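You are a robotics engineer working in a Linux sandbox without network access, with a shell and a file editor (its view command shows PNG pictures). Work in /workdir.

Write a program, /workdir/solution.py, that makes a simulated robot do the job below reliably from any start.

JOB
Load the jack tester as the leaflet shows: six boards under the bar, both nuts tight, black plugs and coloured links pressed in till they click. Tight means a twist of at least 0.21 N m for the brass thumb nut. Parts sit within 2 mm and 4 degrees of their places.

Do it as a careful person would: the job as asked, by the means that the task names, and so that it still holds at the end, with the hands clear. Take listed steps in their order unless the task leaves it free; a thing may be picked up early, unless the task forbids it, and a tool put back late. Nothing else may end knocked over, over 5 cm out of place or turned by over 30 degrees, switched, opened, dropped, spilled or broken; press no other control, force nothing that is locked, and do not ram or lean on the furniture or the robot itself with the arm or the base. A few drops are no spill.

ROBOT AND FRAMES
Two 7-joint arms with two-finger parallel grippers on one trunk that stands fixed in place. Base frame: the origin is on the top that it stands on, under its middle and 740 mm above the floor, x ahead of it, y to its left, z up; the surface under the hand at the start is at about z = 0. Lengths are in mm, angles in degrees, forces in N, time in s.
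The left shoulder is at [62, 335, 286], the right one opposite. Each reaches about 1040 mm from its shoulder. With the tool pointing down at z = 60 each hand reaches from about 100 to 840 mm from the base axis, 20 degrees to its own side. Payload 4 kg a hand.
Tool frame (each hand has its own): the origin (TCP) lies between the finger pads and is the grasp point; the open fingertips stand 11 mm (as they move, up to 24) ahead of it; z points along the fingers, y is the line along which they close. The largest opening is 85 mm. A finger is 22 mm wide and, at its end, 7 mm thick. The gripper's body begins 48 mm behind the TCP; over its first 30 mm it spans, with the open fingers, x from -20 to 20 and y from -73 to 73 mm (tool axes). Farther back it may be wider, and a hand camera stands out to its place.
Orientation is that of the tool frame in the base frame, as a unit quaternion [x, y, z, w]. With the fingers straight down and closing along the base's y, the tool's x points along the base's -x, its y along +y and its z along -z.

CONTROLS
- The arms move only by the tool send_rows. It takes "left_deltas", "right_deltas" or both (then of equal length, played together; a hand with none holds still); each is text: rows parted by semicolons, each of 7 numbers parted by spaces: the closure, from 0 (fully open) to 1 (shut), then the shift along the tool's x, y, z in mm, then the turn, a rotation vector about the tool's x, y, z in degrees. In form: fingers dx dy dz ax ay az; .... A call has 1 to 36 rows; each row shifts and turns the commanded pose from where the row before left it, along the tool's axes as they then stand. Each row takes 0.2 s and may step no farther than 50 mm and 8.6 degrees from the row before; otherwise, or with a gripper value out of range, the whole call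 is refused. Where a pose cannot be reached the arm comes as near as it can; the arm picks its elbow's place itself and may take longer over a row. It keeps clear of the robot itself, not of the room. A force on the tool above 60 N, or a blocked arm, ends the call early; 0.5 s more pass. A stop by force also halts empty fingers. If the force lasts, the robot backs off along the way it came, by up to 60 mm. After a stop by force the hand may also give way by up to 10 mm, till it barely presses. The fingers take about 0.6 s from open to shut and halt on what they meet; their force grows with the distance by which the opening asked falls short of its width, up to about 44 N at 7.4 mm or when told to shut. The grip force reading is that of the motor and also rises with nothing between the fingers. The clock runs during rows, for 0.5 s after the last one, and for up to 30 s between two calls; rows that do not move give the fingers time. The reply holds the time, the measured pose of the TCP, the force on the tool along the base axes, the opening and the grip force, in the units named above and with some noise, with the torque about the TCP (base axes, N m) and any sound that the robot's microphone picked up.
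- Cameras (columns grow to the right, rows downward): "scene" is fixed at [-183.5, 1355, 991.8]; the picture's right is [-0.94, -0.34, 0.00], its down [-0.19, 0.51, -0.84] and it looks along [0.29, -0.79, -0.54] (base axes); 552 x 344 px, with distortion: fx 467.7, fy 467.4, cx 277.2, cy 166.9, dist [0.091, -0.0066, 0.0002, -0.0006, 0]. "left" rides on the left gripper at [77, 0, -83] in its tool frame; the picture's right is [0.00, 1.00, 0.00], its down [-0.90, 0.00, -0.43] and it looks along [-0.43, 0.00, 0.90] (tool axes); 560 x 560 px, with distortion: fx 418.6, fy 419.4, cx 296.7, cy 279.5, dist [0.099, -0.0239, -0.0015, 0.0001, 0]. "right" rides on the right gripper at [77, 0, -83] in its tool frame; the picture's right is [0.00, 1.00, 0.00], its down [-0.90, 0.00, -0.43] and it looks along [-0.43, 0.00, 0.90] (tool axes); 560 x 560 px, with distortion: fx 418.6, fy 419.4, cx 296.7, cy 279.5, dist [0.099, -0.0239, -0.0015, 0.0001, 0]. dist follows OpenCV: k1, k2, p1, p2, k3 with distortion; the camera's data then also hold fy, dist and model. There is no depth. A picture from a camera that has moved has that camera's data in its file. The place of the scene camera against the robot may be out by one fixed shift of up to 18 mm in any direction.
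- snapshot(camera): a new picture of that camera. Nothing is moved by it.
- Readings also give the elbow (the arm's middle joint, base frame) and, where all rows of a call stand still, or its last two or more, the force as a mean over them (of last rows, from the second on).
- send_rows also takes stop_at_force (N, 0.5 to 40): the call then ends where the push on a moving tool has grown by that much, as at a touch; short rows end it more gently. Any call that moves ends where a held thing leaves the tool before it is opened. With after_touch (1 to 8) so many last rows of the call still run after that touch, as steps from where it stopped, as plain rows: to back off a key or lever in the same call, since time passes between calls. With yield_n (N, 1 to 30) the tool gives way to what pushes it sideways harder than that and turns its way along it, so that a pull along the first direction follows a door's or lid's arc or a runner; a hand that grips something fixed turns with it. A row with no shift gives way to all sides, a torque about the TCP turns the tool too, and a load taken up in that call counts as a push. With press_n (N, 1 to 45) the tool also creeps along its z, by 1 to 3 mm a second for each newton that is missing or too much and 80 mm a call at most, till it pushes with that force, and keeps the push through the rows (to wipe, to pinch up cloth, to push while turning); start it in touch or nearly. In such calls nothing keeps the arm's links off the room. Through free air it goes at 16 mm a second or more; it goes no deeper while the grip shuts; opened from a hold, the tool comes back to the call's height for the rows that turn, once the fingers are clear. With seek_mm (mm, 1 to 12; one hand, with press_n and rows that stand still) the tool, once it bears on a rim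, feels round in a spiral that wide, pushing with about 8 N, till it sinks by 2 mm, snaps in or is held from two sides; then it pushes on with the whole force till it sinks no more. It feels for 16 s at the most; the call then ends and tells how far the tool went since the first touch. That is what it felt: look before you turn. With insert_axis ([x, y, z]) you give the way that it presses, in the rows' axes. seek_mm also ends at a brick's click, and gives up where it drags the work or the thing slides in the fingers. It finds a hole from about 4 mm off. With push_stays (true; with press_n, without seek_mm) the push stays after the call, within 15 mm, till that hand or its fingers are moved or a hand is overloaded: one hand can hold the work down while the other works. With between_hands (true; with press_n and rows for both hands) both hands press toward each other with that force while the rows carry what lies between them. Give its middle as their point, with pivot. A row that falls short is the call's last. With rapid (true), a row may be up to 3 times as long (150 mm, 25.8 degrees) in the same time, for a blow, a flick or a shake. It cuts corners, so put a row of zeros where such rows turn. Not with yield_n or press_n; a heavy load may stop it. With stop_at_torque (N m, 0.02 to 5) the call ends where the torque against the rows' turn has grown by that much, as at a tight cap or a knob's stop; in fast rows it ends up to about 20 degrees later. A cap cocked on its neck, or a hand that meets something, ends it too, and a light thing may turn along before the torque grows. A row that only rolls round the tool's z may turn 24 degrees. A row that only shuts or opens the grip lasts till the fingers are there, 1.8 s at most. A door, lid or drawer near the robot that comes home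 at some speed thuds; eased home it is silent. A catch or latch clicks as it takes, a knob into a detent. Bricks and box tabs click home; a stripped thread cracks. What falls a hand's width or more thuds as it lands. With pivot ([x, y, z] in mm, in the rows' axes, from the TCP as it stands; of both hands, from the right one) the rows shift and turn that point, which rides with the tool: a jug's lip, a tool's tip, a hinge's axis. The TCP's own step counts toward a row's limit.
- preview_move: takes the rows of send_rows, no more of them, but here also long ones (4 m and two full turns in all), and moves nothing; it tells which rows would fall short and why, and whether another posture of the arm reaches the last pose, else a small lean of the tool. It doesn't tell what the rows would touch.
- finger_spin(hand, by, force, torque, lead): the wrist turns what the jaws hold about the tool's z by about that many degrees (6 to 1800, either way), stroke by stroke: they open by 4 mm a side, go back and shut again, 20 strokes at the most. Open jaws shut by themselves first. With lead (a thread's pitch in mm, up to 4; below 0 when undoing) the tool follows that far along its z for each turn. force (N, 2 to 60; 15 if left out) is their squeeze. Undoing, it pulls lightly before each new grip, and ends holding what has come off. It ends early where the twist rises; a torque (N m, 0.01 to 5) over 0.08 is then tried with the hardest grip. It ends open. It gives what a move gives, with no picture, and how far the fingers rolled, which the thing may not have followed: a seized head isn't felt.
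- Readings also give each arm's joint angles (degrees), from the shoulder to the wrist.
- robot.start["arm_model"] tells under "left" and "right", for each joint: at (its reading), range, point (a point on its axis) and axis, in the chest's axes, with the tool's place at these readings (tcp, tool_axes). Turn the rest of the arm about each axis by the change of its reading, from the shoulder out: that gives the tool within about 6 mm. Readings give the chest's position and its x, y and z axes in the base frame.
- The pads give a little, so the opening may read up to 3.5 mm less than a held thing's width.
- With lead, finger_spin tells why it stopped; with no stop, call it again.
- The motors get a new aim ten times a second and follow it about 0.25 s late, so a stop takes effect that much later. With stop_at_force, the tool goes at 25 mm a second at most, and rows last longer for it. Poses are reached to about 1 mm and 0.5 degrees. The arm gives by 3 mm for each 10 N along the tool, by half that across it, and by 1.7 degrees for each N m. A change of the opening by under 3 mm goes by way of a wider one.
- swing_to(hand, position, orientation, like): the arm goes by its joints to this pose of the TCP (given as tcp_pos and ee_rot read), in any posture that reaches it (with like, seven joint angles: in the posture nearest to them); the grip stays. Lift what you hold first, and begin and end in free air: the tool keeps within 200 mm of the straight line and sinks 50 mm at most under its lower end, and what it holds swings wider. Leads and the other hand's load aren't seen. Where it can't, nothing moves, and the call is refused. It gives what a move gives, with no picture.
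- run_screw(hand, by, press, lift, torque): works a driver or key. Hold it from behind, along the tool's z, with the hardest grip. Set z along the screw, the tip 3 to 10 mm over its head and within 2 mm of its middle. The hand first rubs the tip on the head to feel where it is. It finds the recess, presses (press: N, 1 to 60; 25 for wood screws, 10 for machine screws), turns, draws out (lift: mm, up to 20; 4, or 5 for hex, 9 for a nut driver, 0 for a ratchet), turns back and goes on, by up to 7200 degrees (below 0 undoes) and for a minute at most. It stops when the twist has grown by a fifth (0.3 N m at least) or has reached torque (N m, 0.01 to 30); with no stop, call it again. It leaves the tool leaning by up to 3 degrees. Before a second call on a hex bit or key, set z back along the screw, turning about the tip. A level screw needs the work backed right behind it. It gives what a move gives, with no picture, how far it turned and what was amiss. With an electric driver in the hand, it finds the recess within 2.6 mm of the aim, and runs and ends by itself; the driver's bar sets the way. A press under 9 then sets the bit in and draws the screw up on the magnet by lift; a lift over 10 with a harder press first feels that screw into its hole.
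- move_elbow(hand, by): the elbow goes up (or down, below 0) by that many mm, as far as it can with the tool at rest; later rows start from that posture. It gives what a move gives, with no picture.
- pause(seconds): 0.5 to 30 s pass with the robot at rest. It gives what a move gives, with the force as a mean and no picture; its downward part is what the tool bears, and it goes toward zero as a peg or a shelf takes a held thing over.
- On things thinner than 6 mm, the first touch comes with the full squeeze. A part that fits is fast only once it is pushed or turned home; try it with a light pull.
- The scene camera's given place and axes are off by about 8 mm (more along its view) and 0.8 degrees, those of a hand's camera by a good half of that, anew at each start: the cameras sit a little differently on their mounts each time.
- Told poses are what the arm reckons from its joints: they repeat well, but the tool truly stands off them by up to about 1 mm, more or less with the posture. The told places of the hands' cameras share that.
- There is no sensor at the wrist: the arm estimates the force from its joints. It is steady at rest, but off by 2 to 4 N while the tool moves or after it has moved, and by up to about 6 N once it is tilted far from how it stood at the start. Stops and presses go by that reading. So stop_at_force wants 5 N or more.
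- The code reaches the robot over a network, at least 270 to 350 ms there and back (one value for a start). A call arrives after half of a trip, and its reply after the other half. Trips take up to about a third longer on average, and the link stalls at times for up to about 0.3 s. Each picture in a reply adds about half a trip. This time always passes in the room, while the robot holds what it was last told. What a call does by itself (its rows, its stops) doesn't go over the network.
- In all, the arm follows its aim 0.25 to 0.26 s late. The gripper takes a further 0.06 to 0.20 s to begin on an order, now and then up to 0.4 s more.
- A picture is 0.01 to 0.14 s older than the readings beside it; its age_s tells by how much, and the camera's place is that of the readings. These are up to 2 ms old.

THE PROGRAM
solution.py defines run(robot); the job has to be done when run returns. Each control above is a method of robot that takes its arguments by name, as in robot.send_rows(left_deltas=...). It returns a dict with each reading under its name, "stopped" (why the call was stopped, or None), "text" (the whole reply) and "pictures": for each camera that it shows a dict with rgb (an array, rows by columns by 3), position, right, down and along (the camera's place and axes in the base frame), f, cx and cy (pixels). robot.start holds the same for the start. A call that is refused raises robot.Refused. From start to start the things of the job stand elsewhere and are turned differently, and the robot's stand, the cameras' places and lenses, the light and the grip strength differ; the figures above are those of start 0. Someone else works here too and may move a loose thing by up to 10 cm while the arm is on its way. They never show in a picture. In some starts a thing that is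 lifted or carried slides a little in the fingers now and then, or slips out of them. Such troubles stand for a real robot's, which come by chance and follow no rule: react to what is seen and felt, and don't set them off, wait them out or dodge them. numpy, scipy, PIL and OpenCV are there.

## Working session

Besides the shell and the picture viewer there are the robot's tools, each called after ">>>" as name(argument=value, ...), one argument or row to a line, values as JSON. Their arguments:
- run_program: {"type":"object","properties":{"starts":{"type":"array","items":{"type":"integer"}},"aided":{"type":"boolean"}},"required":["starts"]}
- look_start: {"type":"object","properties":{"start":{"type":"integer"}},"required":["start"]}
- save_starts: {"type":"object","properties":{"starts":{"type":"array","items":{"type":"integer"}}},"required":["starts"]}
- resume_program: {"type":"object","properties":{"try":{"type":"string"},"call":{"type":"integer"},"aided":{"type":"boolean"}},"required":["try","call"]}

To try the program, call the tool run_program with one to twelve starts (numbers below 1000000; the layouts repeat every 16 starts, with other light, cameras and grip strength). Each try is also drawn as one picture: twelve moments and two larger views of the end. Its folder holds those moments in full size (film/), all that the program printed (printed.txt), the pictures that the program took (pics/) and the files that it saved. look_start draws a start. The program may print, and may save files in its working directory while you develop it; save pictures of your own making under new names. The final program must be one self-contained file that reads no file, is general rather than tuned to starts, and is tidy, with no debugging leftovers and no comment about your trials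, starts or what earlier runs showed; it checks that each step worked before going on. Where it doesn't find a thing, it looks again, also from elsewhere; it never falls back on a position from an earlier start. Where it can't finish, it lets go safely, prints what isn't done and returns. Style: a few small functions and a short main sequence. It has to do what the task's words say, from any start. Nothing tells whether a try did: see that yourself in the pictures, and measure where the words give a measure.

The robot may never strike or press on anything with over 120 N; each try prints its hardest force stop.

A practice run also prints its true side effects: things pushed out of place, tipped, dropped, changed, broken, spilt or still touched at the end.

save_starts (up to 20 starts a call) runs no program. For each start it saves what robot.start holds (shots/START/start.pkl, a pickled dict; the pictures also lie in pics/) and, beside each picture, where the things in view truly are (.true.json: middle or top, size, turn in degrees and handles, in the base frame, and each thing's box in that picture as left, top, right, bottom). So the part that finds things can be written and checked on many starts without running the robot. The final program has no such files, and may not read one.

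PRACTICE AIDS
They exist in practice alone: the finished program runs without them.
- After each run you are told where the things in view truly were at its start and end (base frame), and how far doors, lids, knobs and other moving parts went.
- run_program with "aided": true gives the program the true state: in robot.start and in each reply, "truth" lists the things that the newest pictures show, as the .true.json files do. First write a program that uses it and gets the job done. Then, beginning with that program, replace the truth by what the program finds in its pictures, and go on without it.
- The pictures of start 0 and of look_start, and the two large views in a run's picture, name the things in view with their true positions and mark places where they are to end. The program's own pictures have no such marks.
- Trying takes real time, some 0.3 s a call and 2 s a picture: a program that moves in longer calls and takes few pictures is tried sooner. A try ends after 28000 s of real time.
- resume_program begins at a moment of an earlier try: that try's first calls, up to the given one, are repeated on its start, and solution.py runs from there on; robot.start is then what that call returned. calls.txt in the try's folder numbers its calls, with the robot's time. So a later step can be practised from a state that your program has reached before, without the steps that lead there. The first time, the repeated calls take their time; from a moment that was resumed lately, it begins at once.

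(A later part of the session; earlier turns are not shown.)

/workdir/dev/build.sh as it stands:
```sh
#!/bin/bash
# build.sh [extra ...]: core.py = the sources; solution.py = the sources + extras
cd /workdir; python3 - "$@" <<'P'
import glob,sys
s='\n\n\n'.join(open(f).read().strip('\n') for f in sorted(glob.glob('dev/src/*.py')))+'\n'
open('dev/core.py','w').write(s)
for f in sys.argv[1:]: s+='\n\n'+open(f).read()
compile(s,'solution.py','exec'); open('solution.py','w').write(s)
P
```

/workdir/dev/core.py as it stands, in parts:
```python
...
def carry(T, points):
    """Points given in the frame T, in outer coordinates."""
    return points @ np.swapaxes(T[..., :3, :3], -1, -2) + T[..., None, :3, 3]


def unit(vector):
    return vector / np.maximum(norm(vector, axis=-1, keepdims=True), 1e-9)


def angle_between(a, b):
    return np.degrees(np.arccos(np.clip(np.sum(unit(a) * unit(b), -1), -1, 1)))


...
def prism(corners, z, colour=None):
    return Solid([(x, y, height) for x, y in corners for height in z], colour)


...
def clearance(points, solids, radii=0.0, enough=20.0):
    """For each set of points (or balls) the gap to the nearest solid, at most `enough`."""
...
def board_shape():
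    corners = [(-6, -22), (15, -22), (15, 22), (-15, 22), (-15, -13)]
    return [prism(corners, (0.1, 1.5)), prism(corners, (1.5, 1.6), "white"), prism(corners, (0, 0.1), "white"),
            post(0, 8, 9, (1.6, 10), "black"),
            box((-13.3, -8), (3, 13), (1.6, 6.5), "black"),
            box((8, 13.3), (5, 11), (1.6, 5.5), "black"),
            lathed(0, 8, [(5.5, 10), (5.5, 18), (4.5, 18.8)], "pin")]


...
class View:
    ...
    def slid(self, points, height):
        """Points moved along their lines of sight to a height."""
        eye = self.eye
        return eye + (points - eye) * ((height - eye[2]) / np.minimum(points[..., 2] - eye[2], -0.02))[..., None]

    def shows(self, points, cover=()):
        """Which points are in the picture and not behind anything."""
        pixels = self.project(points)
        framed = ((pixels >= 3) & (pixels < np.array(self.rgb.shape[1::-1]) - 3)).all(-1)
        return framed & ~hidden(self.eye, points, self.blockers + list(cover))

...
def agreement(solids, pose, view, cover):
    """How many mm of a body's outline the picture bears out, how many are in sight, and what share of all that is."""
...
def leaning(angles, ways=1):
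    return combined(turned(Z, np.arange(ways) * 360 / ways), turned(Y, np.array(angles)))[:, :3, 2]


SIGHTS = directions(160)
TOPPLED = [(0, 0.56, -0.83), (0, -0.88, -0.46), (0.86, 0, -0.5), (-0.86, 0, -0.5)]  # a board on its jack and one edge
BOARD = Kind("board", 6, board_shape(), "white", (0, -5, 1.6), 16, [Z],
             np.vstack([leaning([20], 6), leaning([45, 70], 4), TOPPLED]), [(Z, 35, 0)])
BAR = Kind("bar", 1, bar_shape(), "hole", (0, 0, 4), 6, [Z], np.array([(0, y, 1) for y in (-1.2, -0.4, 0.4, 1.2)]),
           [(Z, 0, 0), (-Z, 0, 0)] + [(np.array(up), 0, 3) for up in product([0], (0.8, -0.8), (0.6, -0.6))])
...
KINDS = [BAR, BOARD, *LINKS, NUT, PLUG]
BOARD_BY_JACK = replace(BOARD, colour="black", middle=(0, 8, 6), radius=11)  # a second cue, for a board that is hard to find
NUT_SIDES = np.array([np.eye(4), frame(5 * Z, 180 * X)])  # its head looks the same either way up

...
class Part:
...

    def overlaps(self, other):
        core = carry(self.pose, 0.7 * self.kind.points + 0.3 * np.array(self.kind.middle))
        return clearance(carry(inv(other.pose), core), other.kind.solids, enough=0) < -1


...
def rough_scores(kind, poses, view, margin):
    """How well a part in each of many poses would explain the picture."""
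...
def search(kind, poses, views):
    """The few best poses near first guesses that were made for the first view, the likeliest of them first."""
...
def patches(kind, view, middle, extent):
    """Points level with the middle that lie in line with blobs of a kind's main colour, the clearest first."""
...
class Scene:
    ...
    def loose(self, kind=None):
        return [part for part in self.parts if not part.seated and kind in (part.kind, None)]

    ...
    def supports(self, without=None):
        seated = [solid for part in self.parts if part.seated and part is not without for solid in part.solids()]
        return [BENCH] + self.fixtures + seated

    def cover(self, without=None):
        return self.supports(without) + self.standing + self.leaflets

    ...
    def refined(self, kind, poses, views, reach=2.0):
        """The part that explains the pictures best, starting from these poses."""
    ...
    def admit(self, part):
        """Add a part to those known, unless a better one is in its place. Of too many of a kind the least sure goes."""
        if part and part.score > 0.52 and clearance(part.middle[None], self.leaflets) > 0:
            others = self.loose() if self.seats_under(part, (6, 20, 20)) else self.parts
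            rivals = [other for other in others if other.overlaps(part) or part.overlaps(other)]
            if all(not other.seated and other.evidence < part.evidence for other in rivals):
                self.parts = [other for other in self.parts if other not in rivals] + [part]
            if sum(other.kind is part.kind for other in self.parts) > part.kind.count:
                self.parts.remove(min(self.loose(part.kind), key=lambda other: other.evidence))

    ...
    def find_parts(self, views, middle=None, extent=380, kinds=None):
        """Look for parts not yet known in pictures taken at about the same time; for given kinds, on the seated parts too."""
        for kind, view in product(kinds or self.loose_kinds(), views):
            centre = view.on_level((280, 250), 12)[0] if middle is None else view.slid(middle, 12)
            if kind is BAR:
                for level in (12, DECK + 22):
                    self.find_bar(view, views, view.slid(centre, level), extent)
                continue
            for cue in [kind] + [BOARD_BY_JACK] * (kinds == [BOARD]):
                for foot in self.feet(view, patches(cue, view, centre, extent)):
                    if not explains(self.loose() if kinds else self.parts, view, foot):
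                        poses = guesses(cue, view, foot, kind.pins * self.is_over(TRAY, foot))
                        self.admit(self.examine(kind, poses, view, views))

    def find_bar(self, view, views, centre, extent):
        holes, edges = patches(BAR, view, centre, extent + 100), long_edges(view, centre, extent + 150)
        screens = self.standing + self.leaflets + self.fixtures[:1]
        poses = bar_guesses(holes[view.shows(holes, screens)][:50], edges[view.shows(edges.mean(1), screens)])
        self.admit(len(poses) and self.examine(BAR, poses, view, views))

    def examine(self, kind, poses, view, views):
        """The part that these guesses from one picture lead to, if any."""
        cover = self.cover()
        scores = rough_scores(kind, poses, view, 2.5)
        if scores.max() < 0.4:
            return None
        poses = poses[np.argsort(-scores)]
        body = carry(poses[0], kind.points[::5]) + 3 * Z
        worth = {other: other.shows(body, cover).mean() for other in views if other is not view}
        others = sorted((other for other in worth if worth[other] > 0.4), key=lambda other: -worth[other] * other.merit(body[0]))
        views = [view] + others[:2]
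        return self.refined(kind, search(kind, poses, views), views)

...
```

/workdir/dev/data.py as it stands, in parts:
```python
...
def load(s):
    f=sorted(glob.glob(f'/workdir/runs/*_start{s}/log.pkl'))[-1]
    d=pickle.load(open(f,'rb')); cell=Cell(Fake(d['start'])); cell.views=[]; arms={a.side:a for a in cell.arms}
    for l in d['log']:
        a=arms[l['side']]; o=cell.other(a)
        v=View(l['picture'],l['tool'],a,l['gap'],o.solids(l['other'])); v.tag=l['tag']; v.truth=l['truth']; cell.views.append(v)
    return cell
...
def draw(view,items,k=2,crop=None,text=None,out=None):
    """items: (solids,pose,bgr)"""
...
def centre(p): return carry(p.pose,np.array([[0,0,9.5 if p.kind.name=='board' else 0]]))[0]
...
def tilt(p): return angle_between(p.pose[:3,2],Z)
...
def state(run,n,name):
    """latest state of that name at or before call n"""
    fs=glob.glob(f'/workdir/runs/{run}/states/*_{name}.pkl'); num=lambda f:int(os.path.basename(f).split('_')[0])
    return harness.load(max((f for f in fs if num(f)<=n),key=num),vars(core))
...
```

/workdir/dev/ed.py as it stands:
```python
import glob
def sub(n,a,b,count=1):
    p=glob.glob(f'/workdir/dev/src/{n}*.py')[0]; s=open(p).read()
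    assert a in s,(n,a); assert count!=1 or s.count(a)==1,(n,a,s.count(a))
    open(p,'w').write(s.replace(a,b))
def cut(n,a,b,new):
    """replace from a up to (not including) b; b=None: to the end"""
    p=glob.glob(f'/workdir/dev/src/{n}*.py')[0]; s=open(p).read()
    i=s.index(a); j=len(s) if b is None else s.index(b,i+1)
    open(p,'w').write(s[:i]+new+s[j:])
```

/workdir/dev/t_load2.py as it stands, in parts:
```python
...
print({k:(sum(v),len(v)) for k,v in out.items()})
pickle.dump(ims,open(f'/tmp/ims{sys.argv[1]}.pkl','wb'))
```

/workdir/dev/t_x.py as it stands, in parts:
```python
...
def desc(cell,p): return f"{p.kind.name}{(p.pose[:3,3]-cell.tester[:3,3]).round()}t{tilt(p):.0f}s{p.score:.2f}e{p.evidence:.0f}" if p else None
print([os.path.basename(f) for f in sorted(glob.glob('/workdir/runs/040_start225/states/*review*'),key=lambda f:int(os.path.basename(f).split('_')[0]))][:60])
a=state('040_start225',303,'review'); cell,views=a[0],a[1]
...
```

View /workdir/view/a.jpg

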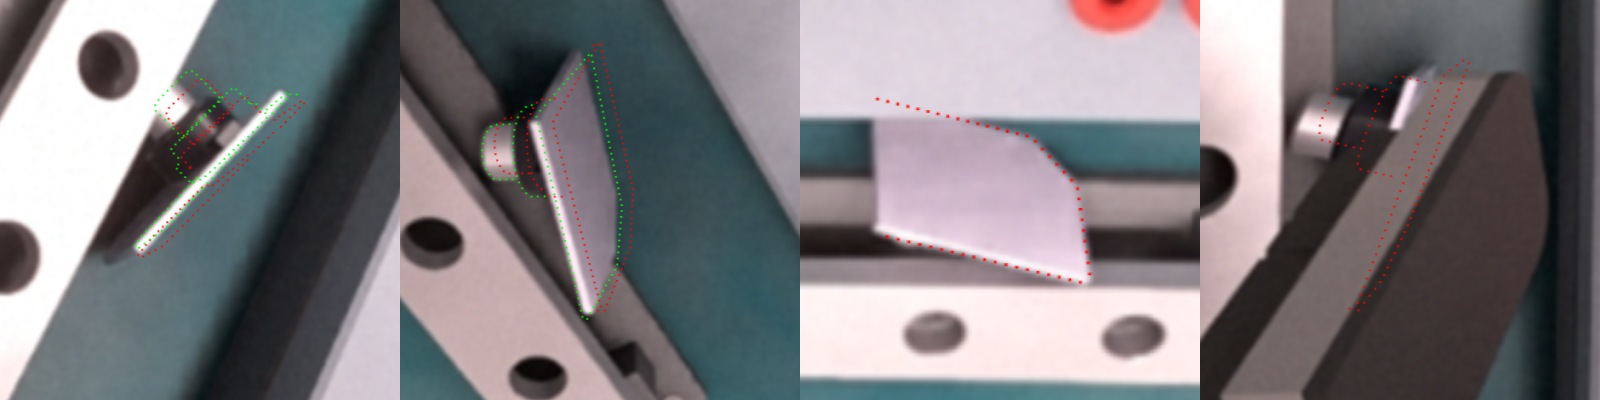

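```bash
cd /workdir/dev && cat > t_top.py <<'E'
"""toppled boards: found / ghosts over the saved hunts"""
from data import *
def desc(cell,p): return f"{(centre(p)-cell.tester[:3,3]).round().astype(int).tolist()}t{tilt(p):.0f}s{p.score:.2f}e{p.evidence:.0f}v{len(p.views)}k{clearance(carry(p.pose,p.kind.points),cell.supports(),enough=9):.0f}".replace(' ','') if p else None
CASES=[('040_start225',250,(117,66,12)),('040_start237',180,(-21,48,48)),('040_start217',150,(1,236,15))]
jobs=[]
for run,first,c in CASES:
    for f in sorted(glob.glob(f'/workdir/runs/{run}/states/*_review.pkl'),key=lambda f:int(os.path.basename(f).split('_')[0])):
        n=int(os.path.basename(f).split('_')[0])
        if n>first: jobs.append((run,n,f,np.array(c)))
part=int(sys.argv[-1]); only=len(sys.argv)>2 and sys.argv[1]=='near'
for run,n,f,c in jobs[part::2]:
    cell,views,middle,extent,*k=harness.load(f,vars(core)); C=c+cell.tester[:3,3]
    near=np.abs(C-middle)[:2].max()<extent and sum(v.shows(C[None],cell.cover()[:2])[0] for v in views)
    if not near and (only or n%3): continue
    cell.parts=[p for p in cell.parts if p.seated or p.kind is not BOARD or (tilt(p)<30 and p.score>0.6)]; old=list(cell.parts)
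    t=time.process_time(); cell.find_parts(views,middle,extent,[BOARD]); new=[p for p in cell.parts if p not in old]
    hit=[p for p in new if norm(centre(p)-C)<9]
    print(run[9:],n,f'near{int(near)}','HIT' if hit else 'miss' if near else '',[desc(cell,p) for p in hit],'GHOST'*(len(new)>len(hit)),[desc(cell,p) for p in new if p not in hit],f'{time.process_time()-t:.0f}s',flush=True)
E
cat two.sh; (python3 t_top.py 0 > /tmp/a0 & python3 t_top.py 1 > /tmp/a1; wait); sort -n -k1,1 -k2,2 /tmp/a0 /tmp/a1 | grep -E 'HIT|miss|GHOST' | tr -d "'" ; cat /tmp/a0 /tmp/a1 | wc -l
```

```text
#!/bin/bash
# two.sh script args: run halves in parallel, then montage /tmp/ims*.pkl -> view/a.jpg
s=$1; shift; rm -f /tmp/ims?.pkl; export OMP_NUM_THREADS=1 OPENBLAS_NUM_THREADS=1
python3 $s 0 "$@" > /tmp/o0 2>&1 & python3 $s 1 "$@" > /tmp/o1 2>&1; wait; cat /tmp/o0 /tmp/o1
python3 -c "
from data import *
ims=[i for f in sorted(glob.glob('/tmp/ims?.pkl')) for i in pickle.load(open(f,'rb'))]
print(len(ims),'pictures')
if ims: show(ims[:${MAXI:-32}],${COLS:-8})"
217 198 near0  [] GHOST [[-125,398,9]t0s0.79e160v2k0] 1s
217 231 near0  [] GHOST [[-216,142,11]t1s0.89e183v2k1] 0s
217 265 near2 HIT [[0,236,15]t122s0.61e51v2k0]  [] 2s
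217 270 near2 HIT [[1,236,16]t122s0.80e93v2k0]  [] 2s
217 278 near2 HIT [[1,236,15]t125s0.72e77v2k-0]  [] 1s
217 282 near2 HIT [[1,235,17]t129s0.64e56v2k1]  [] 5s
217 286 near2 HIT [[1,236,15]t123s0.77e99v2k-0]  [] 1s
217 290 near2 miss []  [] 4s
217 294 near2 HIT [[0,236,14]t123s0.79e98v2k-1]  [] 4s
217 298 near2 HIT [[0,236,15]t122s0.65e60v2k0]  [] 2s
217 302 near1 HIT [[2,237,16]t123s0.99e75v1k1]  [] 0s
217 306 near1 miss []  [] 1s
217 320 near2 HIT [[1,236,15]t124s0.76e85v2k0]  [] 2s
217 345 near2 HIT [[1,236,15]t122s0.64e58v2k-1]  [] 2s
217 367 near2 HIT [[1,236,16]t125s0.86e102v2k1]  [] 2s
217 399 near2 HIT [[1,235,16]t121s0.67e67v2k1]  [] 2s
217 417 near0  [] GHOST [[-3,-199,-2]t133s0.66e-76v2k-12] 4s
217 426 near2 HIT [[1,236,15]t122s0.76e92v2k0]  [] 2s
217 447 near0  [] GHOST [[-69,-322,-2]t120s0.57e-85v2k-12] 2s
217 452 near2 HIT [[1,235,15]t122s0.75e88v2k0]  [] 1s
217 473 near2 HIT [[0,236,14]t123s0.81e103v2k-1]  [] 1s
217 489 near2 miss [] GHOST [[133,92,27]t40s0.56e11v1k-2] 6s
217 497 near2 HIT [[0,236,15]t123s0.66e57v2k0]  [] 4s
217 501 near2 miss []  [] 0s
217 505 near1 miss [] GHOST [[-40,165,17]t120s0.59e-108v1k-12] 2s
217 509 near2 miss []  [] 3s
217 513 near2 HIT [[4,237,14]t134s0.62e49v2k-2]  [] 7s
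217 530 near2 HIT [[1,236,16]t122s0.80e93v2k0]  [] 2s
217 537 near1 miss []  [] 1s
217 541 near1 miss []  [] 1s
217 551 near2 HIT [[1,236,15]t123s0.80e102v2k0]  [] 2s
217 572 near2 HIT [[1,236,15]t123s0.80e101v2k-0]  [] 2s
217 594 near2 HIT [[1,236,15]t122s0.77e95v2k0]  [] 2s
217 633 near2 HIT [[1,235,13]t122s0.61e45v2k-2]  [] 2s
217 657 near2 HIT [[1,236,15]t122s0.77e96v2k0]  [] 2s
217 679 near2 HIT [[1,236,16]t125s0.71e78v2k0]  [] 2s
217 704 near2 HIT [[1,236,15]t123s0.77e94v2k-0]  [] 1s
217 732 near2 HIT [[1,236,16]t121s0.74e76v2k0]  [] 2s
217 736 near2 HIT [[1,236,15]t123s0.74e81v2k-0]  [] 3s
217 740 near1 HIT [[1,236,16]t123s0.75e42v1k0]  [] 1s
217 744 near1 HIT [[0,235,14]t123s0.64e29v1k-2]  [] 2s
217 748 near2 HIT [[0,236,14]t122s0.76e92v2k-1]  [] 3s
217 753 near2 HIT [[0,235,15]t122s0.66e53v2k-1]  [] 2s
217 757 near1 HIT [[2,237,17]t123s0.81e50v1k1]  [] 1s
217 762 near1 miss []  [] 1s
217 775 near2 HIT [[0,236,15]t122s0.78e87v2k0]  [] 2s
217 805 near2 HIT [[0,235,14]t122s0.79e86v2k-1]  [] 1s
217 827 near2 HIT [[1,235,15]t122s0.73e82v2k-0]  [] 1s
217 851 near2 HIT [[0,236,14]t122s0.78e83v2k-1]  [] 2s
217 864 near0  [] GHOST [[104,-224,-1]t125s0.54e-68v2k-10] 4s
217 876 near2 HIT [[1,236,15]t123s0.62e48v2k-1]  [] 2s
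225 261 near2 miss []  [] 3s
225 265 near2 miss []  [] 10s
225 287 near2 miss []  [] 2s
225 299 near1 HIT [[114,63,17]t107s0.86e31v1k5]  [] 6s
225 303 near2 miss []  [] 2s
225 307 near2 miss []  [] 6s
225 312 near1 miss []  [] 2s
225 335 near2 miss []  [] 3s
225 348 near1 miss []  [] 1s
225 378 near0  [] GHOST [[-72,-83,17]t130s0.53e-150v2k-16] 3s
225 411 near0  [] GHOST [[106,-284,-1]t121s0.56e-68v2k-10] 2s
225 457 near1 HIT [[118,59,10]t111s0.59e-5v1k-4]  [] 5s
225 461 near2 miss []  [] 2s
225 465 near2 miss []  [] 7s
225 477 near1 miss []  [] 2s
225 489 near2 miss [] GHOST [[-43,32,42]t114s0.54e-12v2k-5] 7s
225 497 near1 miss []  [] 6s
225 521 near2 miss []  [] 3s
225 533 near2 miss []  [] 0s
225 585 near0  [] GHOST [[89,-440,5]t132s0.54e-74v2k-11] 6s
225 628 near1 miss []  [] 4s
225 640 near2 miss []  [] 3s
225 652 near2 HIT [[118,65,13]t109s0.55e26v2k1]  [] 7s
225 656 near2 miss []  [] 1s
225 660 near2 miss []  [] 6s
225 665 near2 miss []  [] 2s
225 689 near2 miss []  [] 3s
225 705 near1 miss []  [] 1s
225 726 near0  [] GHOST [[-74,-89,17]t125s0.61e-129v2k-14] 3s
225 774 near0  [] GHOST [[102,-230,-1]t131s0.71e-60v2k-11] 2s
237 188 near2 miss []  [] 4s
237 193 near2 HIT [[-20,49,47]t131s0.63e46v2k0]  [] 6s
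237 198 near0  [] GHOST [[-52,329,15]t10s0.88e188v2k0] 1s
237 262 near2 miss []  [] 4s
237 270 near2 miss [] GHOST [[-74,77,18]t130s0.56e-134v2k-14] 3s
237 274 near2 HIT [[-20,48,47]t130s0.70e71v2k0]  [] 2s
237 278 near2 HIT [[-21,48,47]t132s0.67e63v2k0]  [] 3s
237 282 near2 miss []  [] 6s
237 300 near2 miss []  [] 8s
237 325 near2 miss []  [] 6s
237 459 near0  [] GHOST [[25,-196,-1]t128s0.73e-51v2k-10] 2s
237 471 near0  [] GHOST [[53,-198,0]t133s0.75e-43v2k-10] 7s
237 512 near2 miss []  [] 6s
237 520 near2 miss []  [] 3s
237 536 near2 miss []  [] 7s
237 565 near2 miss []  [] 4s
237 645 near0  [] GHOST [[-17,-366,17]t151s0.53e9v1k-1] 5s
237 666 near0  [] GHOST [[-33,-514,26]t69s0.55e14v1k-3] 3s
237 718 near2 miss []  [] 5s
237 726 near2 miss []  [] 4s
237 742 near2 miss []  [] 7s
237 770 near2 miss []  [] 5s
237 852 near0  [] GHOST [[83,-320,0]t118s0.63e-63v2k-11] 7s
237 864 near0  [] GHOST [[-30,-161,60]t78s0.62e16v1k0] 6s
237 885 near0  [] GHOST [[-90,-296,-2]t140s0.71e-61v0k-12] 2s
185
```

```bash
cd /workdir/dev && python3 - <<'E'
from ed import *
sub(50,'if part and part.score > 0.52 and clearance','if part and part.score > 0.52 and part.evidence > -30 and clearance')
sub(20,'prism(corners, (0, 0.1), "white")','prism(corners, (0, 0.1), "steel")')
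E
cat > b.sh <<'E'
#!/bin/bash
# core.py only; solution.py stays as it is
cd /workdir; cp solution.py /tmp/sol.py; dev/build.sh; cp /tmp/sol.py solution.py
E
chmod +x b.sh; ./b.sh
cat > top.sh <<'E'
export OMP_NUM_THREADS=1 OPENBLAS_NUM_THREADS=1
(python3 t_top.py $1 0 > /tmp/a0 & python3 t_top.py $1 1 > /tmp/a1; wait); sort -n -k1,1 -k2,2 /tmp/a0 /tmp/a1 > /tmp/a2
for s in 217 225 237; do echo $s hit $(grep "^$s" /tmp/a2 | grep -c HIT) miss $(grep "^$s" /tmp/a2 | grep -c miss) ghost $(grep "^$s" /tmp/a2 | grep -c GHOST); done
grep -E '^2(25|37).*HIT|GHOST' /tmp/a2 | tr -d "'"
E
time bash top.sh
```

```text
217 hit 38 miss 8 ghost 5
225 hit 8 miss 17 ghost 8
237 hit 3 miss 14 ghost 6
217 198 near0  [] GHOST [[-125,398,9]t0s0.79e160v2k0] 0s
217 231 near0  [] GHOST [[-216,142,10]t0s0.88e195v2k1] 0s
217 306 near1 miss [] GHOST [[-8,245,22]t121s0.56e16v1k0] 0s
217 489 near2 miss [] GHOST [[125,89,20]t79s0.55e14v1k-1] 4s
217 675 near0  [] GHOST [[30,-527,19]t69s0.58e16v1k-6] 3s
225 299 near1 HIT [[115,64,16]t107s1.00e53v1k3]  [] 4s
225 307 near2 HIT [[117,64,15]t114s0.62e48v2k3]  [] 4s
225 312 near1 miss [] GHOST [[111,50,15]t120s0.54e4v1k-3] 1s
225 366 near0  [] GHOST [[56,-204,24]t145s0.53e10v1k1] 1s
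225 420 near0  [] GHOST [[-66,-501,19]t130s0.71e27v1k-4] 1s
225 457 near1 miss [] GHOST [[119,56,10]t103s0.59e1v1k-3] 2s
225 465 near2 miss [] GHOST [[152,79,4]t129s0.58e-12v2k-6] 4s
225 497 near1 HIT [[118,65,13]t108s0.83e78v2k1]  [] 4s
225 597 near0  [] GHOST [[-75,-412,14]t116s0.67e26v2k-6] 1s
225 628 near1 HIT [[118,64,11]t108s0.70e38v1k-1]  [] 2s
225 640 near2 HIT [[119,65,17]t107s0.72e80v2k3]  [] 1s
225 652 near2 HIT [[119,65,13]t107s0.74e74v2k1]  [] 5s
225 660 near2 HIT [[116,62,12]t115s0.56e32v2k-1]  [] 4s
225 689 near2 HIT [[119,65,12]t110s0.65e61v2k-1]  [] 3s
225 705 near1 miss [] GHOST [[159,-109,30]t77s0.56e17v1k4] 1s
225 774 near0  [] GHOST [[71,-370,36]t80s0.53e7v1k-0] 1s
237 198 near0  [] GHOST [[-52,329,15]t10s0.88e185v2k0] 1s
237 274 near2 HIT [[-20,48,47]t130s0.73e81v2k-0]  [] 2s
237 278 near2 HIT [[-21,48,47]t132s0.70e70v2k-0]  [] 2s
237 471 near0  [] GHOST [[50,-198,0]t133s0.88e-30v2k-10] 4s
237 645 near0  [] GHOST [[-13,-365,18]t148s0.56e13v1k-1] 3s
237 666 near0  [] GHOST [[-36,-503,25]t91s0.56e16v1k-3] 1s
237 718 near2 miss [] GHOST [[119,43,22]t65s0.58e19v1k-1] 3s
237 770 near2 HIT [[-23,50,52]t130s0.59e37v2k2]  [] 3s
237 864 near0  [] GHOST [[-35,-159,59]t78s0.67e18v1k-2] 4s
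real	2m37.998s
user	4m23.241s
sys	0m13.219s
```

```bash
cd /workdir/dev && python3 - <<'E'
from ed import *
sub(50,'if part and part.score > 0.52 and part.evidence > -30 and clearance','if part and part.is_credible() and clearance')
sub(50,'''    def overlaps(self, other):
''','''    def is_credible(self):
        """A toppled board shows little but a plain face, so more of its outline has to be borne out."""
        return self.score > 0.52 and self.evidence > (30 if self.kind is BOARD and self.pose[2, 2] < 0.5 else -30)

    def overlaps(self, other):
''')
sub(50,'''             np.vstack([leaning([20], 6), leaning([45, 70], 4), TOPPLED]), [(Z, 35, 0)])''','''             np.vstack([leaning([20], 6), leaning([45, 70], 4)]), [(Z, 35, 0)])''')
sub(50,'''TOPPLED = [(0, 0.56, -0.83), (0, -0.88, -0.46), (0.86, 0, -0.5), (-0.86, 0, -0.5)]  # a board on its jack and one edge
''','')
sub(50,'''BOARD_BY_JACK = replace(BOARD, colour="black", middle=(0, 8, 6), radius=11)  # a second cue, for a board that is hard to find
''','''TOPPLED = [(0, 0.56, -0.83), (0, -0.88, -0.46), (0.86, 0, -0.5), (-0.86, 0, -0.5)]  # a board on its jack and one edge
BOARD_CUES = [replace(BOARD, colour="black", middle=(0, 8, 6), radius=11, rests=[Z] + TOPPLED),  # by its jack, by its back
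              replace(BOARD, middle=(0, 0, 0), rests=TOPPLED, leans=leaning([105, 135], 8))]
''')
sub(50,'[kind] + [BOARD_BY_JACK] * (kinds == [BOARD])','[kind] + BOARD_CUES * (kinds == [BOARD])')
E
./b.sh; time bash top.sh
```

```text
217 hit 0 miss 0 ghost 0
225 hit 0 miss 0 ghost 0
237 hit 0 miss 0 ghost 0Traceback (most recent call last):
  File "/workdir/dev/t_top.py", line 16, in <module>
    t=time.process_time(); cell.find_parts(views,middle,extent,[BOARD]); new=[p for p in cell.parts if p not in old]
                           ~~~~~~~~~~~~~~~^^^^^^^^^^^^^^^^^^^^^^^^^^^^^
  File "/workdir/dev/core.py", line 1148, in find_parts
    self.admit(self.examine(kind, poses, view, views))
               ~~~~~~~~~~~~^^^^^^^^^^^^^^^^^^^^^^^^^^
  File "/workdir/dev/core.py", line 1167, in examine
    return self.refined(kind, search(kind, poses, views), views)
                              ~~~~~~^^^^^^^^^^^^^^^^^^^^
  File "/workdir/dev/core.py", line 966, in search
    flats = [climb(kind, likeliest(poses[poses[:, 2, :3] @ up > 0.999][:100], 6), views, np.array([1.5, 1.5, 0, 0, 0, 1]))
                         ~~~~~~~~~^^^^^^^^^^^^^^^^^^^^^^^^^^^^^^^^^^^^^^^^^^^^^^
  File "/workdir/dev/core.py", line 956, in likeliest
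    return poses[np.argsort(-sum(rough_scores(kind, poses, view, 2.5) for view in views))[:count]]
                             ~~~^^^^^^^^^^^^^^^^^^^^^^^^^^^^^^^^^^^^^^^^^^^^^^^^^^^^^^^^
  File "/workdir/dev/core.py", line 956, in <genexpr>
    return poses[np.argsort(-sum(rough_scores(kind, poses, view, 2.5) for view in views))[:count]]
                                 ~~~~~~~~~~~~^^^^^^^^^^^^^^^^^^^^^^^^
  File "/workdir/dev/core.py", line 936, in rough_scores
    inner, outer = (view.sample(view.project((points + step * normals)[sights], poses)) for step in (-margin, margin))
    ^^^^^^^^^^^^
  File "/workdir/dev/core.py", line 936, in <genexpr>
    inner, outer = (view.sample(view.project((points + step * normals)[sights], poses)) for step in (-margin, margin))
                    ~~~~~~~~~~~^^^^^^^^^^^^^^^^^^^^^^^^^^^^^^^^^^^^^^^^^^^^^^^^^^^^^^^^
  File "/workdir/dev/core.py", line 660, in sample
    values = cv2.remap(self.rgb, flat, None, cv2.INTER_LINEAR, borderValue=(0, 255, 0))
cv2.error: OpenCV(4.12.0) /io/opencv/modules/imgproc/src/imgwarp.cpp:1703: error: (-215:Assertion failed) !_map1.empty() in function 'remap'

Traceback (most recent call last):
  File "/workdir/dev/t_top.py", line 16, in <module>
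    t=time.process_time(); cell.find_parts(views,middle,extent,[BOARD]); new=[p for p in cell.parts if p not in old]
                           ~~~~~~~~~~~~~~~^^^^^^^^^^^^^^^^^^^^^^^^^^^^^
  File "/workdir/dev/core.py", line 1148, in find_parts
    self.admit(self.examine(kind, poses, view, views))
               ~~~~~~~~~~~~^^^^^^^^^^^^^^^^^^^^^^^^^^
  File "/workdir/dev/core.py", line 1167, in examine
    return self.refined(kind, search(kind, poses, views), views)
                              ~~~~~~^^^^^^^^^^^^^^^^^^^^
  File "/workdir/dev/core.py", line 966, in search
    flats = [climb(kind, likeliest(poses[poses[:, 2, :3] @ up > 0.999][:100], 6), views, np.array([1.5, 1.5, 0, 0, 0, 1]))
                         ~~~~~~~~~^^^^^^^^^^^^^^^^^^^^^^^^^^^^^^^^^^^^^^^^^^^^^^
  File "/workdir/dev/core.py", line 956, in likeliest
    return poses[np.argsort(-sum(rough_scores(kind, poses, view, 2.5) for view in views))[:count]]
                             ~~~^^^^^^^^^^^^^^^^^^^^^^^^^^^^^^^^^^^^^^^^^^^^^^^^^^^^^^^^
  File "/workdir/dev/core.py", line 956, in <genexpr>
    return poses[np.argsort(-sum(rough_scores(kind, poses, view, 2.5) for view in views))[:count]]
                                 ~~~~~~~~~~~~^^^^^^^^^^^^^^^^^^^^^^^^
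  File "/workdir/dev/core.py", line 936, in rough_scores
    inner, outer = (view.sample(view.project((points + step * normals)[sights], poses)) for step in (-margin, margin))
    ^^^^^^^^^^^^
  File "/workdir/dev/core.py", line 936, in <genexpr>
    inner, outer = (view.sample(view.project((points + step * normals)[sights], poses)) for step in (-margin, margin))
                    ~~~~~~~~~~~^^^^^^^^^^^^^^^^^^^^^^^^^^^^^^^^^^^^^^^^^^^^^^^^^^^^^^^^
  File "/workdir/dev/core.py", line 660, in sample
    values = cv2.remap(self.rgb, flat, None, cv2.INTER_LINEAR, borderValue=(0, 255, 0))
cv2.error: OpenCV(4.12.0) /io/opencv/modules/imgproc/src/imgwarp.cpp:1703: error: (-215:Assertion failed) !_map1.empty() in function 'remap'


real	0m3.498s
user	0m5.426s
sys	0m0.337s
```

```bash
cd /workdir/dev && python3 - <<'E'
from ed import *
sub(50,'TOPPLED = [(0, 0.56, -0.83), (0, -0.88, -0.46), (0.86, 0, -0.5), (-0.86, 0, -0.5)]  # a board on its jack and one edge','TOPPLED = list(unit(np.array([(0, 2, -3), (0, -1.9, -1), (1.7, 0, -1), (-1.7, 0, -1)])))  # a board on its jack and one edge')
sub(50,'self.admit(self.examine(kind, poses, view, views))','self.admit(self.examine(kind, cue, poses, view, views))')
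sub(50,'self.examine(BAR, poses, view, views)','self.examine(BAR, BAR, poses, view, views)')
sub(50,'def examine(self, kind, poses, view, views):','def examine(self, kind, cue, poses, view, views):')
sub(50,'search(kind, poses, views), views)','search(cue, poses, views), views)')
E
./b.sh; time bash top.sh
```

```text
217 hit 38 miss 8 ghost 3
225 hit 8 miss 17 ghost 0
237 hit 3 miss 14 ghost 1
217 198 near0  [] GHOST [[-125,398,9]t0s0.79e160v2k-0] 1s
217 231 near0  [] GHOST [[-216,142,10]t0s0.88e195v2k1] 0s
217 489 near2 miss [] GHOST [[133,92,27]t40s0.56e11v1k-2] 7s
225 299 near1 HIT [[114,63,17]t106s1.00e53v1k5]  [] 11s
225 307 near2 HIT [[117,65,12]t114s0.66e61v2k-1]  [] 9s
225 457 near1 HIT [[118,59,9]t107s0.86e36v1k-3]  [] 6s
225 497 near1 HIT [[116,63,16]t107s0.89e68v1k4]  [] 9s
225 628 near1 HIT [[118,65,14]t107s0.92e69v1k1]  [] 5s
225 652 near2 HIT [[119,65,13]t107s0.74e73v2k1]  [] 8s
225 660 near2 HIT [[117,65,12]t115s0.70e73v2k-2]  [] 8s
225 689 near2 HIT [[118,65,13]t110s0.64e60v2k-1]  [] 5s
237 198 near0  [] GHOST [[-52,329,15]t10s0.88e185v2k0] 1s
237 274 near2 HIT [[-20,48,47]t132s0.74e81v2k-0]  [] 5s
237 282 near2 HIT [[-21,48,48]t132s0.56e32v2k1]  [] 9s
237 770 near2 HIT [[-21,48,50]t132s0.57e32v2k1]  [] 6s
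real	5m10.449s
user	9m6.214s
sys	0m16.651s
```

```bash
cd /workdir/dev && cat > t_x.py <<'E'
from data import *
def desc(cell,p): return f"{(centre(p)-cell.tester[:3,3]).round().astype(int).tolist()}t{tilt(p):.0f}s{p.score:.2f}e{p.evidence:.0f}v{len(p.views)}".replace(' ','') if p else None
run,n0,ns=[('040_start237',274,(188,193,262,270,274,278,282,300,325,512,520,536,565,718,726,742,770)),('040_start225',652,(261,265,287,303,307,335,461,465,489,521,533,640,652,656,660,665,689))][int(sys.argv[1])]
cell,views,middle,extent,*k=state(run,n0,'review'); cell.parts=[p for p in cell.parts if p.seated or p.kind is not BOARD]
cell.find_parts(views,middle,extent,[BOARD]); true=cell.loose(BOARD)[0]; print(desc(cell,true),true.pose[2,:3]); pickle.dump(true.pose,open(f'/tmp/true{run[9:]}.pkl','wb'))
ims=[]
for n in ns:
    cell,views,middle,extent,*k=state(run,n,'review'); cell.parts=[p for p in cell.parts if p.seated or p.kind is not BOARD]
    out=[]
    for v in views:
        o=[]
        for cue in [BOARD]+BOARD_CUES[:1]:
            P=patches(cue,v,v.slid(middle,12),extent); m=v.slid(carry(true.pose,np.array([cue.middle]))[0],12)
            o.append(int(norm(P-m,axis=1).min()) if len(P) else 99)
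        b,l,vis=agreement(BOARD.shape,true.pose,v,cell.cover())
        out.append(f"{o} r{rough_scores(BOARD,true.pose[None],v,2.5)[0]:.2f} a{b/max(l,1):.2f} face{angle_between(v.eye-true.middle,-true.pose[:3,2]):.0f}")
        ims.append(draw(v,[(BOARD.shape,true.pose,(0,0,255))],3,(true.middle,40),out=190,text=str(n)))
    print(n,desc(cell,cell.refined(BOARD,[true.pose],views)),out)
pickle.dump(ims[:16],open(f'/tmp/ims{sys.argv[1]}.pkl','wb'))
E
./two.sh t_x.py
```

```text
[-20,48,47]t132s0.74e81v2 [ 0.69  0.29 -0.67]
188 [-20,48,47]t133s0.52e22v2 ['[19, 14] r0.43 a0.50 face16', '[2, 15] r0.50 a0.43 face64']
193 [-20,49,48]t132s0.66e62v2 ['[12, 13] r0.58 a0.59 face53', '[2, 34] r0.53 a0.50 face51']
262 [-21,47,47]t133s0.58e39v2 ['[67, 44] r0.58 a0.33 face64', '[52, 31] r0.49 a0.31 face87']
270 [-21,48,48]t131s0.79e73v2 ['[69, 46] r0.69 a0.36 face57', '[62, 39] r0.51 a0.89 face19']
274 [-20,48,47]t132s0.74e82v2 ['[5, 29] r0.81 a0.89 face17', '[16, 9] r0.64 a0.59 face63']
278 [-21,48,47]t132s0.69e69v2 ['[9, 11] r0.67 a0.45 face68', '[6, 45] r0.72 a0.59 face43']
282 [-21,48,48]t132s0.57e36v2 ['[9, 12] r0.48 a0.34 face58', '[15, 37] r0.76 a0.57 face43']
300 [-20,49,49]t132s0.45e1v2 ['[14, 6] r0.57 a0.35 face73', '[1, 17] r0.56 a0.22 face70']
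325 [-21,47,47]t131s0.56e27v2 ['[11, 27] r0.71 a0.27 face34', '[3, 21] r0.48 a0.35 face52']
512 [-21,47,47]t132s0.46e2v2 ['[79, 57] r0.67 a0.15 face69', '[69, 53] r0.61 a0.24 face94']
520 [-21,46,47]t132s0.60e38v2 ['[82, 52] r0.61 a0.12 face68', '[68, 45] r0.57 a0.13 face84']
536 None ['[21, 8] r0.35 a0.10 face100', '[33, 3] r0.43 a0.20 face94']
565 None ['[16, 7] r0.68 a0.40 face62', '[5, 66] r0.61 a0.32 face77']
718 [-20,50,49]t130s0.57e32v2 ['[60, 34] r0.66 a0.51 face55', '[76, 49] r0.62 a0.35 face66']
726 [-21,49,48]t130s0.72e60v2 ['[60, 38] r0.48 a0.42 face48', '[76, 50] r0.72 a0.61 face53']
742 None ['[10, 12] r0.53 a0.32 face62', '[3, 7] r0.54 a0.21 face63']
770 [-21,48,49]t129s0.62e46v2 ['[3, 33] r0.54 a0.48 face34', '[25, 38] r0.81 a0.16 face40']
[119,65,13]t107s0.74e73v2 [ 0.95  0.   -0.3 ]
261 [118,65,14]t107s0.72e75v2 ['[97, 27] r0.85 a0.49 face80', '[140, 19] r0.77 a0.66 face35']
265 [119,65,12]t109s0.85e120v2 ['[30, 12] r0.94 a0.63 face66', '[37, 17] r0.93 a0.87 face49']
287 [118,65,12]t108s0.88e126v2 ['[31, 17] r0.95 a0.75 face46', '[24, 13] r0.90 a0.77 face80']
303 [119,65,13]t107s0.54e26v2 ['[24, 12] r0.50 a0.26 face93', '[34, 13] r0.89 a0.79 face68']
307 [118,65,12]t108s0.53e24v2 ['[29, 7] r0.62 a0.22 face92', '[35, 16] r0.80 a0.80 face43']
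335 [119,65,13]t107s0.53e24v2 ['[33, 15] r0.88 a0.76 face78', '[24, 6] r0.42 a0.26 face99']
461 None ['[28, 9] r0.33 a0.26 face103', '[38, 16] r0.67 a0.55 face55']
465 [119,65,13]t108s0.54e28v2 ['[32, 14] r0.95 a0.81 face70', '[25, 10] r0.57 a0.23 face95']
489 [118,65,13]t108s0.48e10v2 ['[66, 78] r0.64 a0.63 face87', '[73, 42] r0.31 a0.26 face99']
521 [119,65,13]t107s0.87e110v2 ['[41, 15] r0.89 a0.79 face78', '[40, 24] r0.81 a0.87 face42']
533 [119,66,12]t108s0.51e15v2 ['[127, 95] r0.51 a0.55 face64', '[36, 44] r0.48 a0.31 face98']
640 [118,65,15]t107s0.74e85v2 ['[30, 7] r0.94 a0.76 face73', '[24, 9] r0.68 a0.59 face82']
652 [119,65,13]t107s0.73e72v2 ['[80, 15] r0.66 a0.61 face62', '[4, 19] r0.63 a0.93 face47']
656 [119,65,13]t107s0.51e20v2 ['[35, 15] r0.94 a0.80 face68', '[24, 10] r0.55 a0.23 face94']
660 [118,65,12]t108s0.55e28v2 ['[30, 8] r0.58 a0.33 face92', '[35, 17] r0.71 a0.71 face44']
665 None ['[24, 46] r0.88 a0.62 face84', '[18, 5] r0.35 a0.15 face99']
689 [118,65,13]t109s0.82e117v2 ['[30, 8] r0.61 a0.65 face88', '[38, 15] r0.90 a0.80 face62']
32 pictures
```

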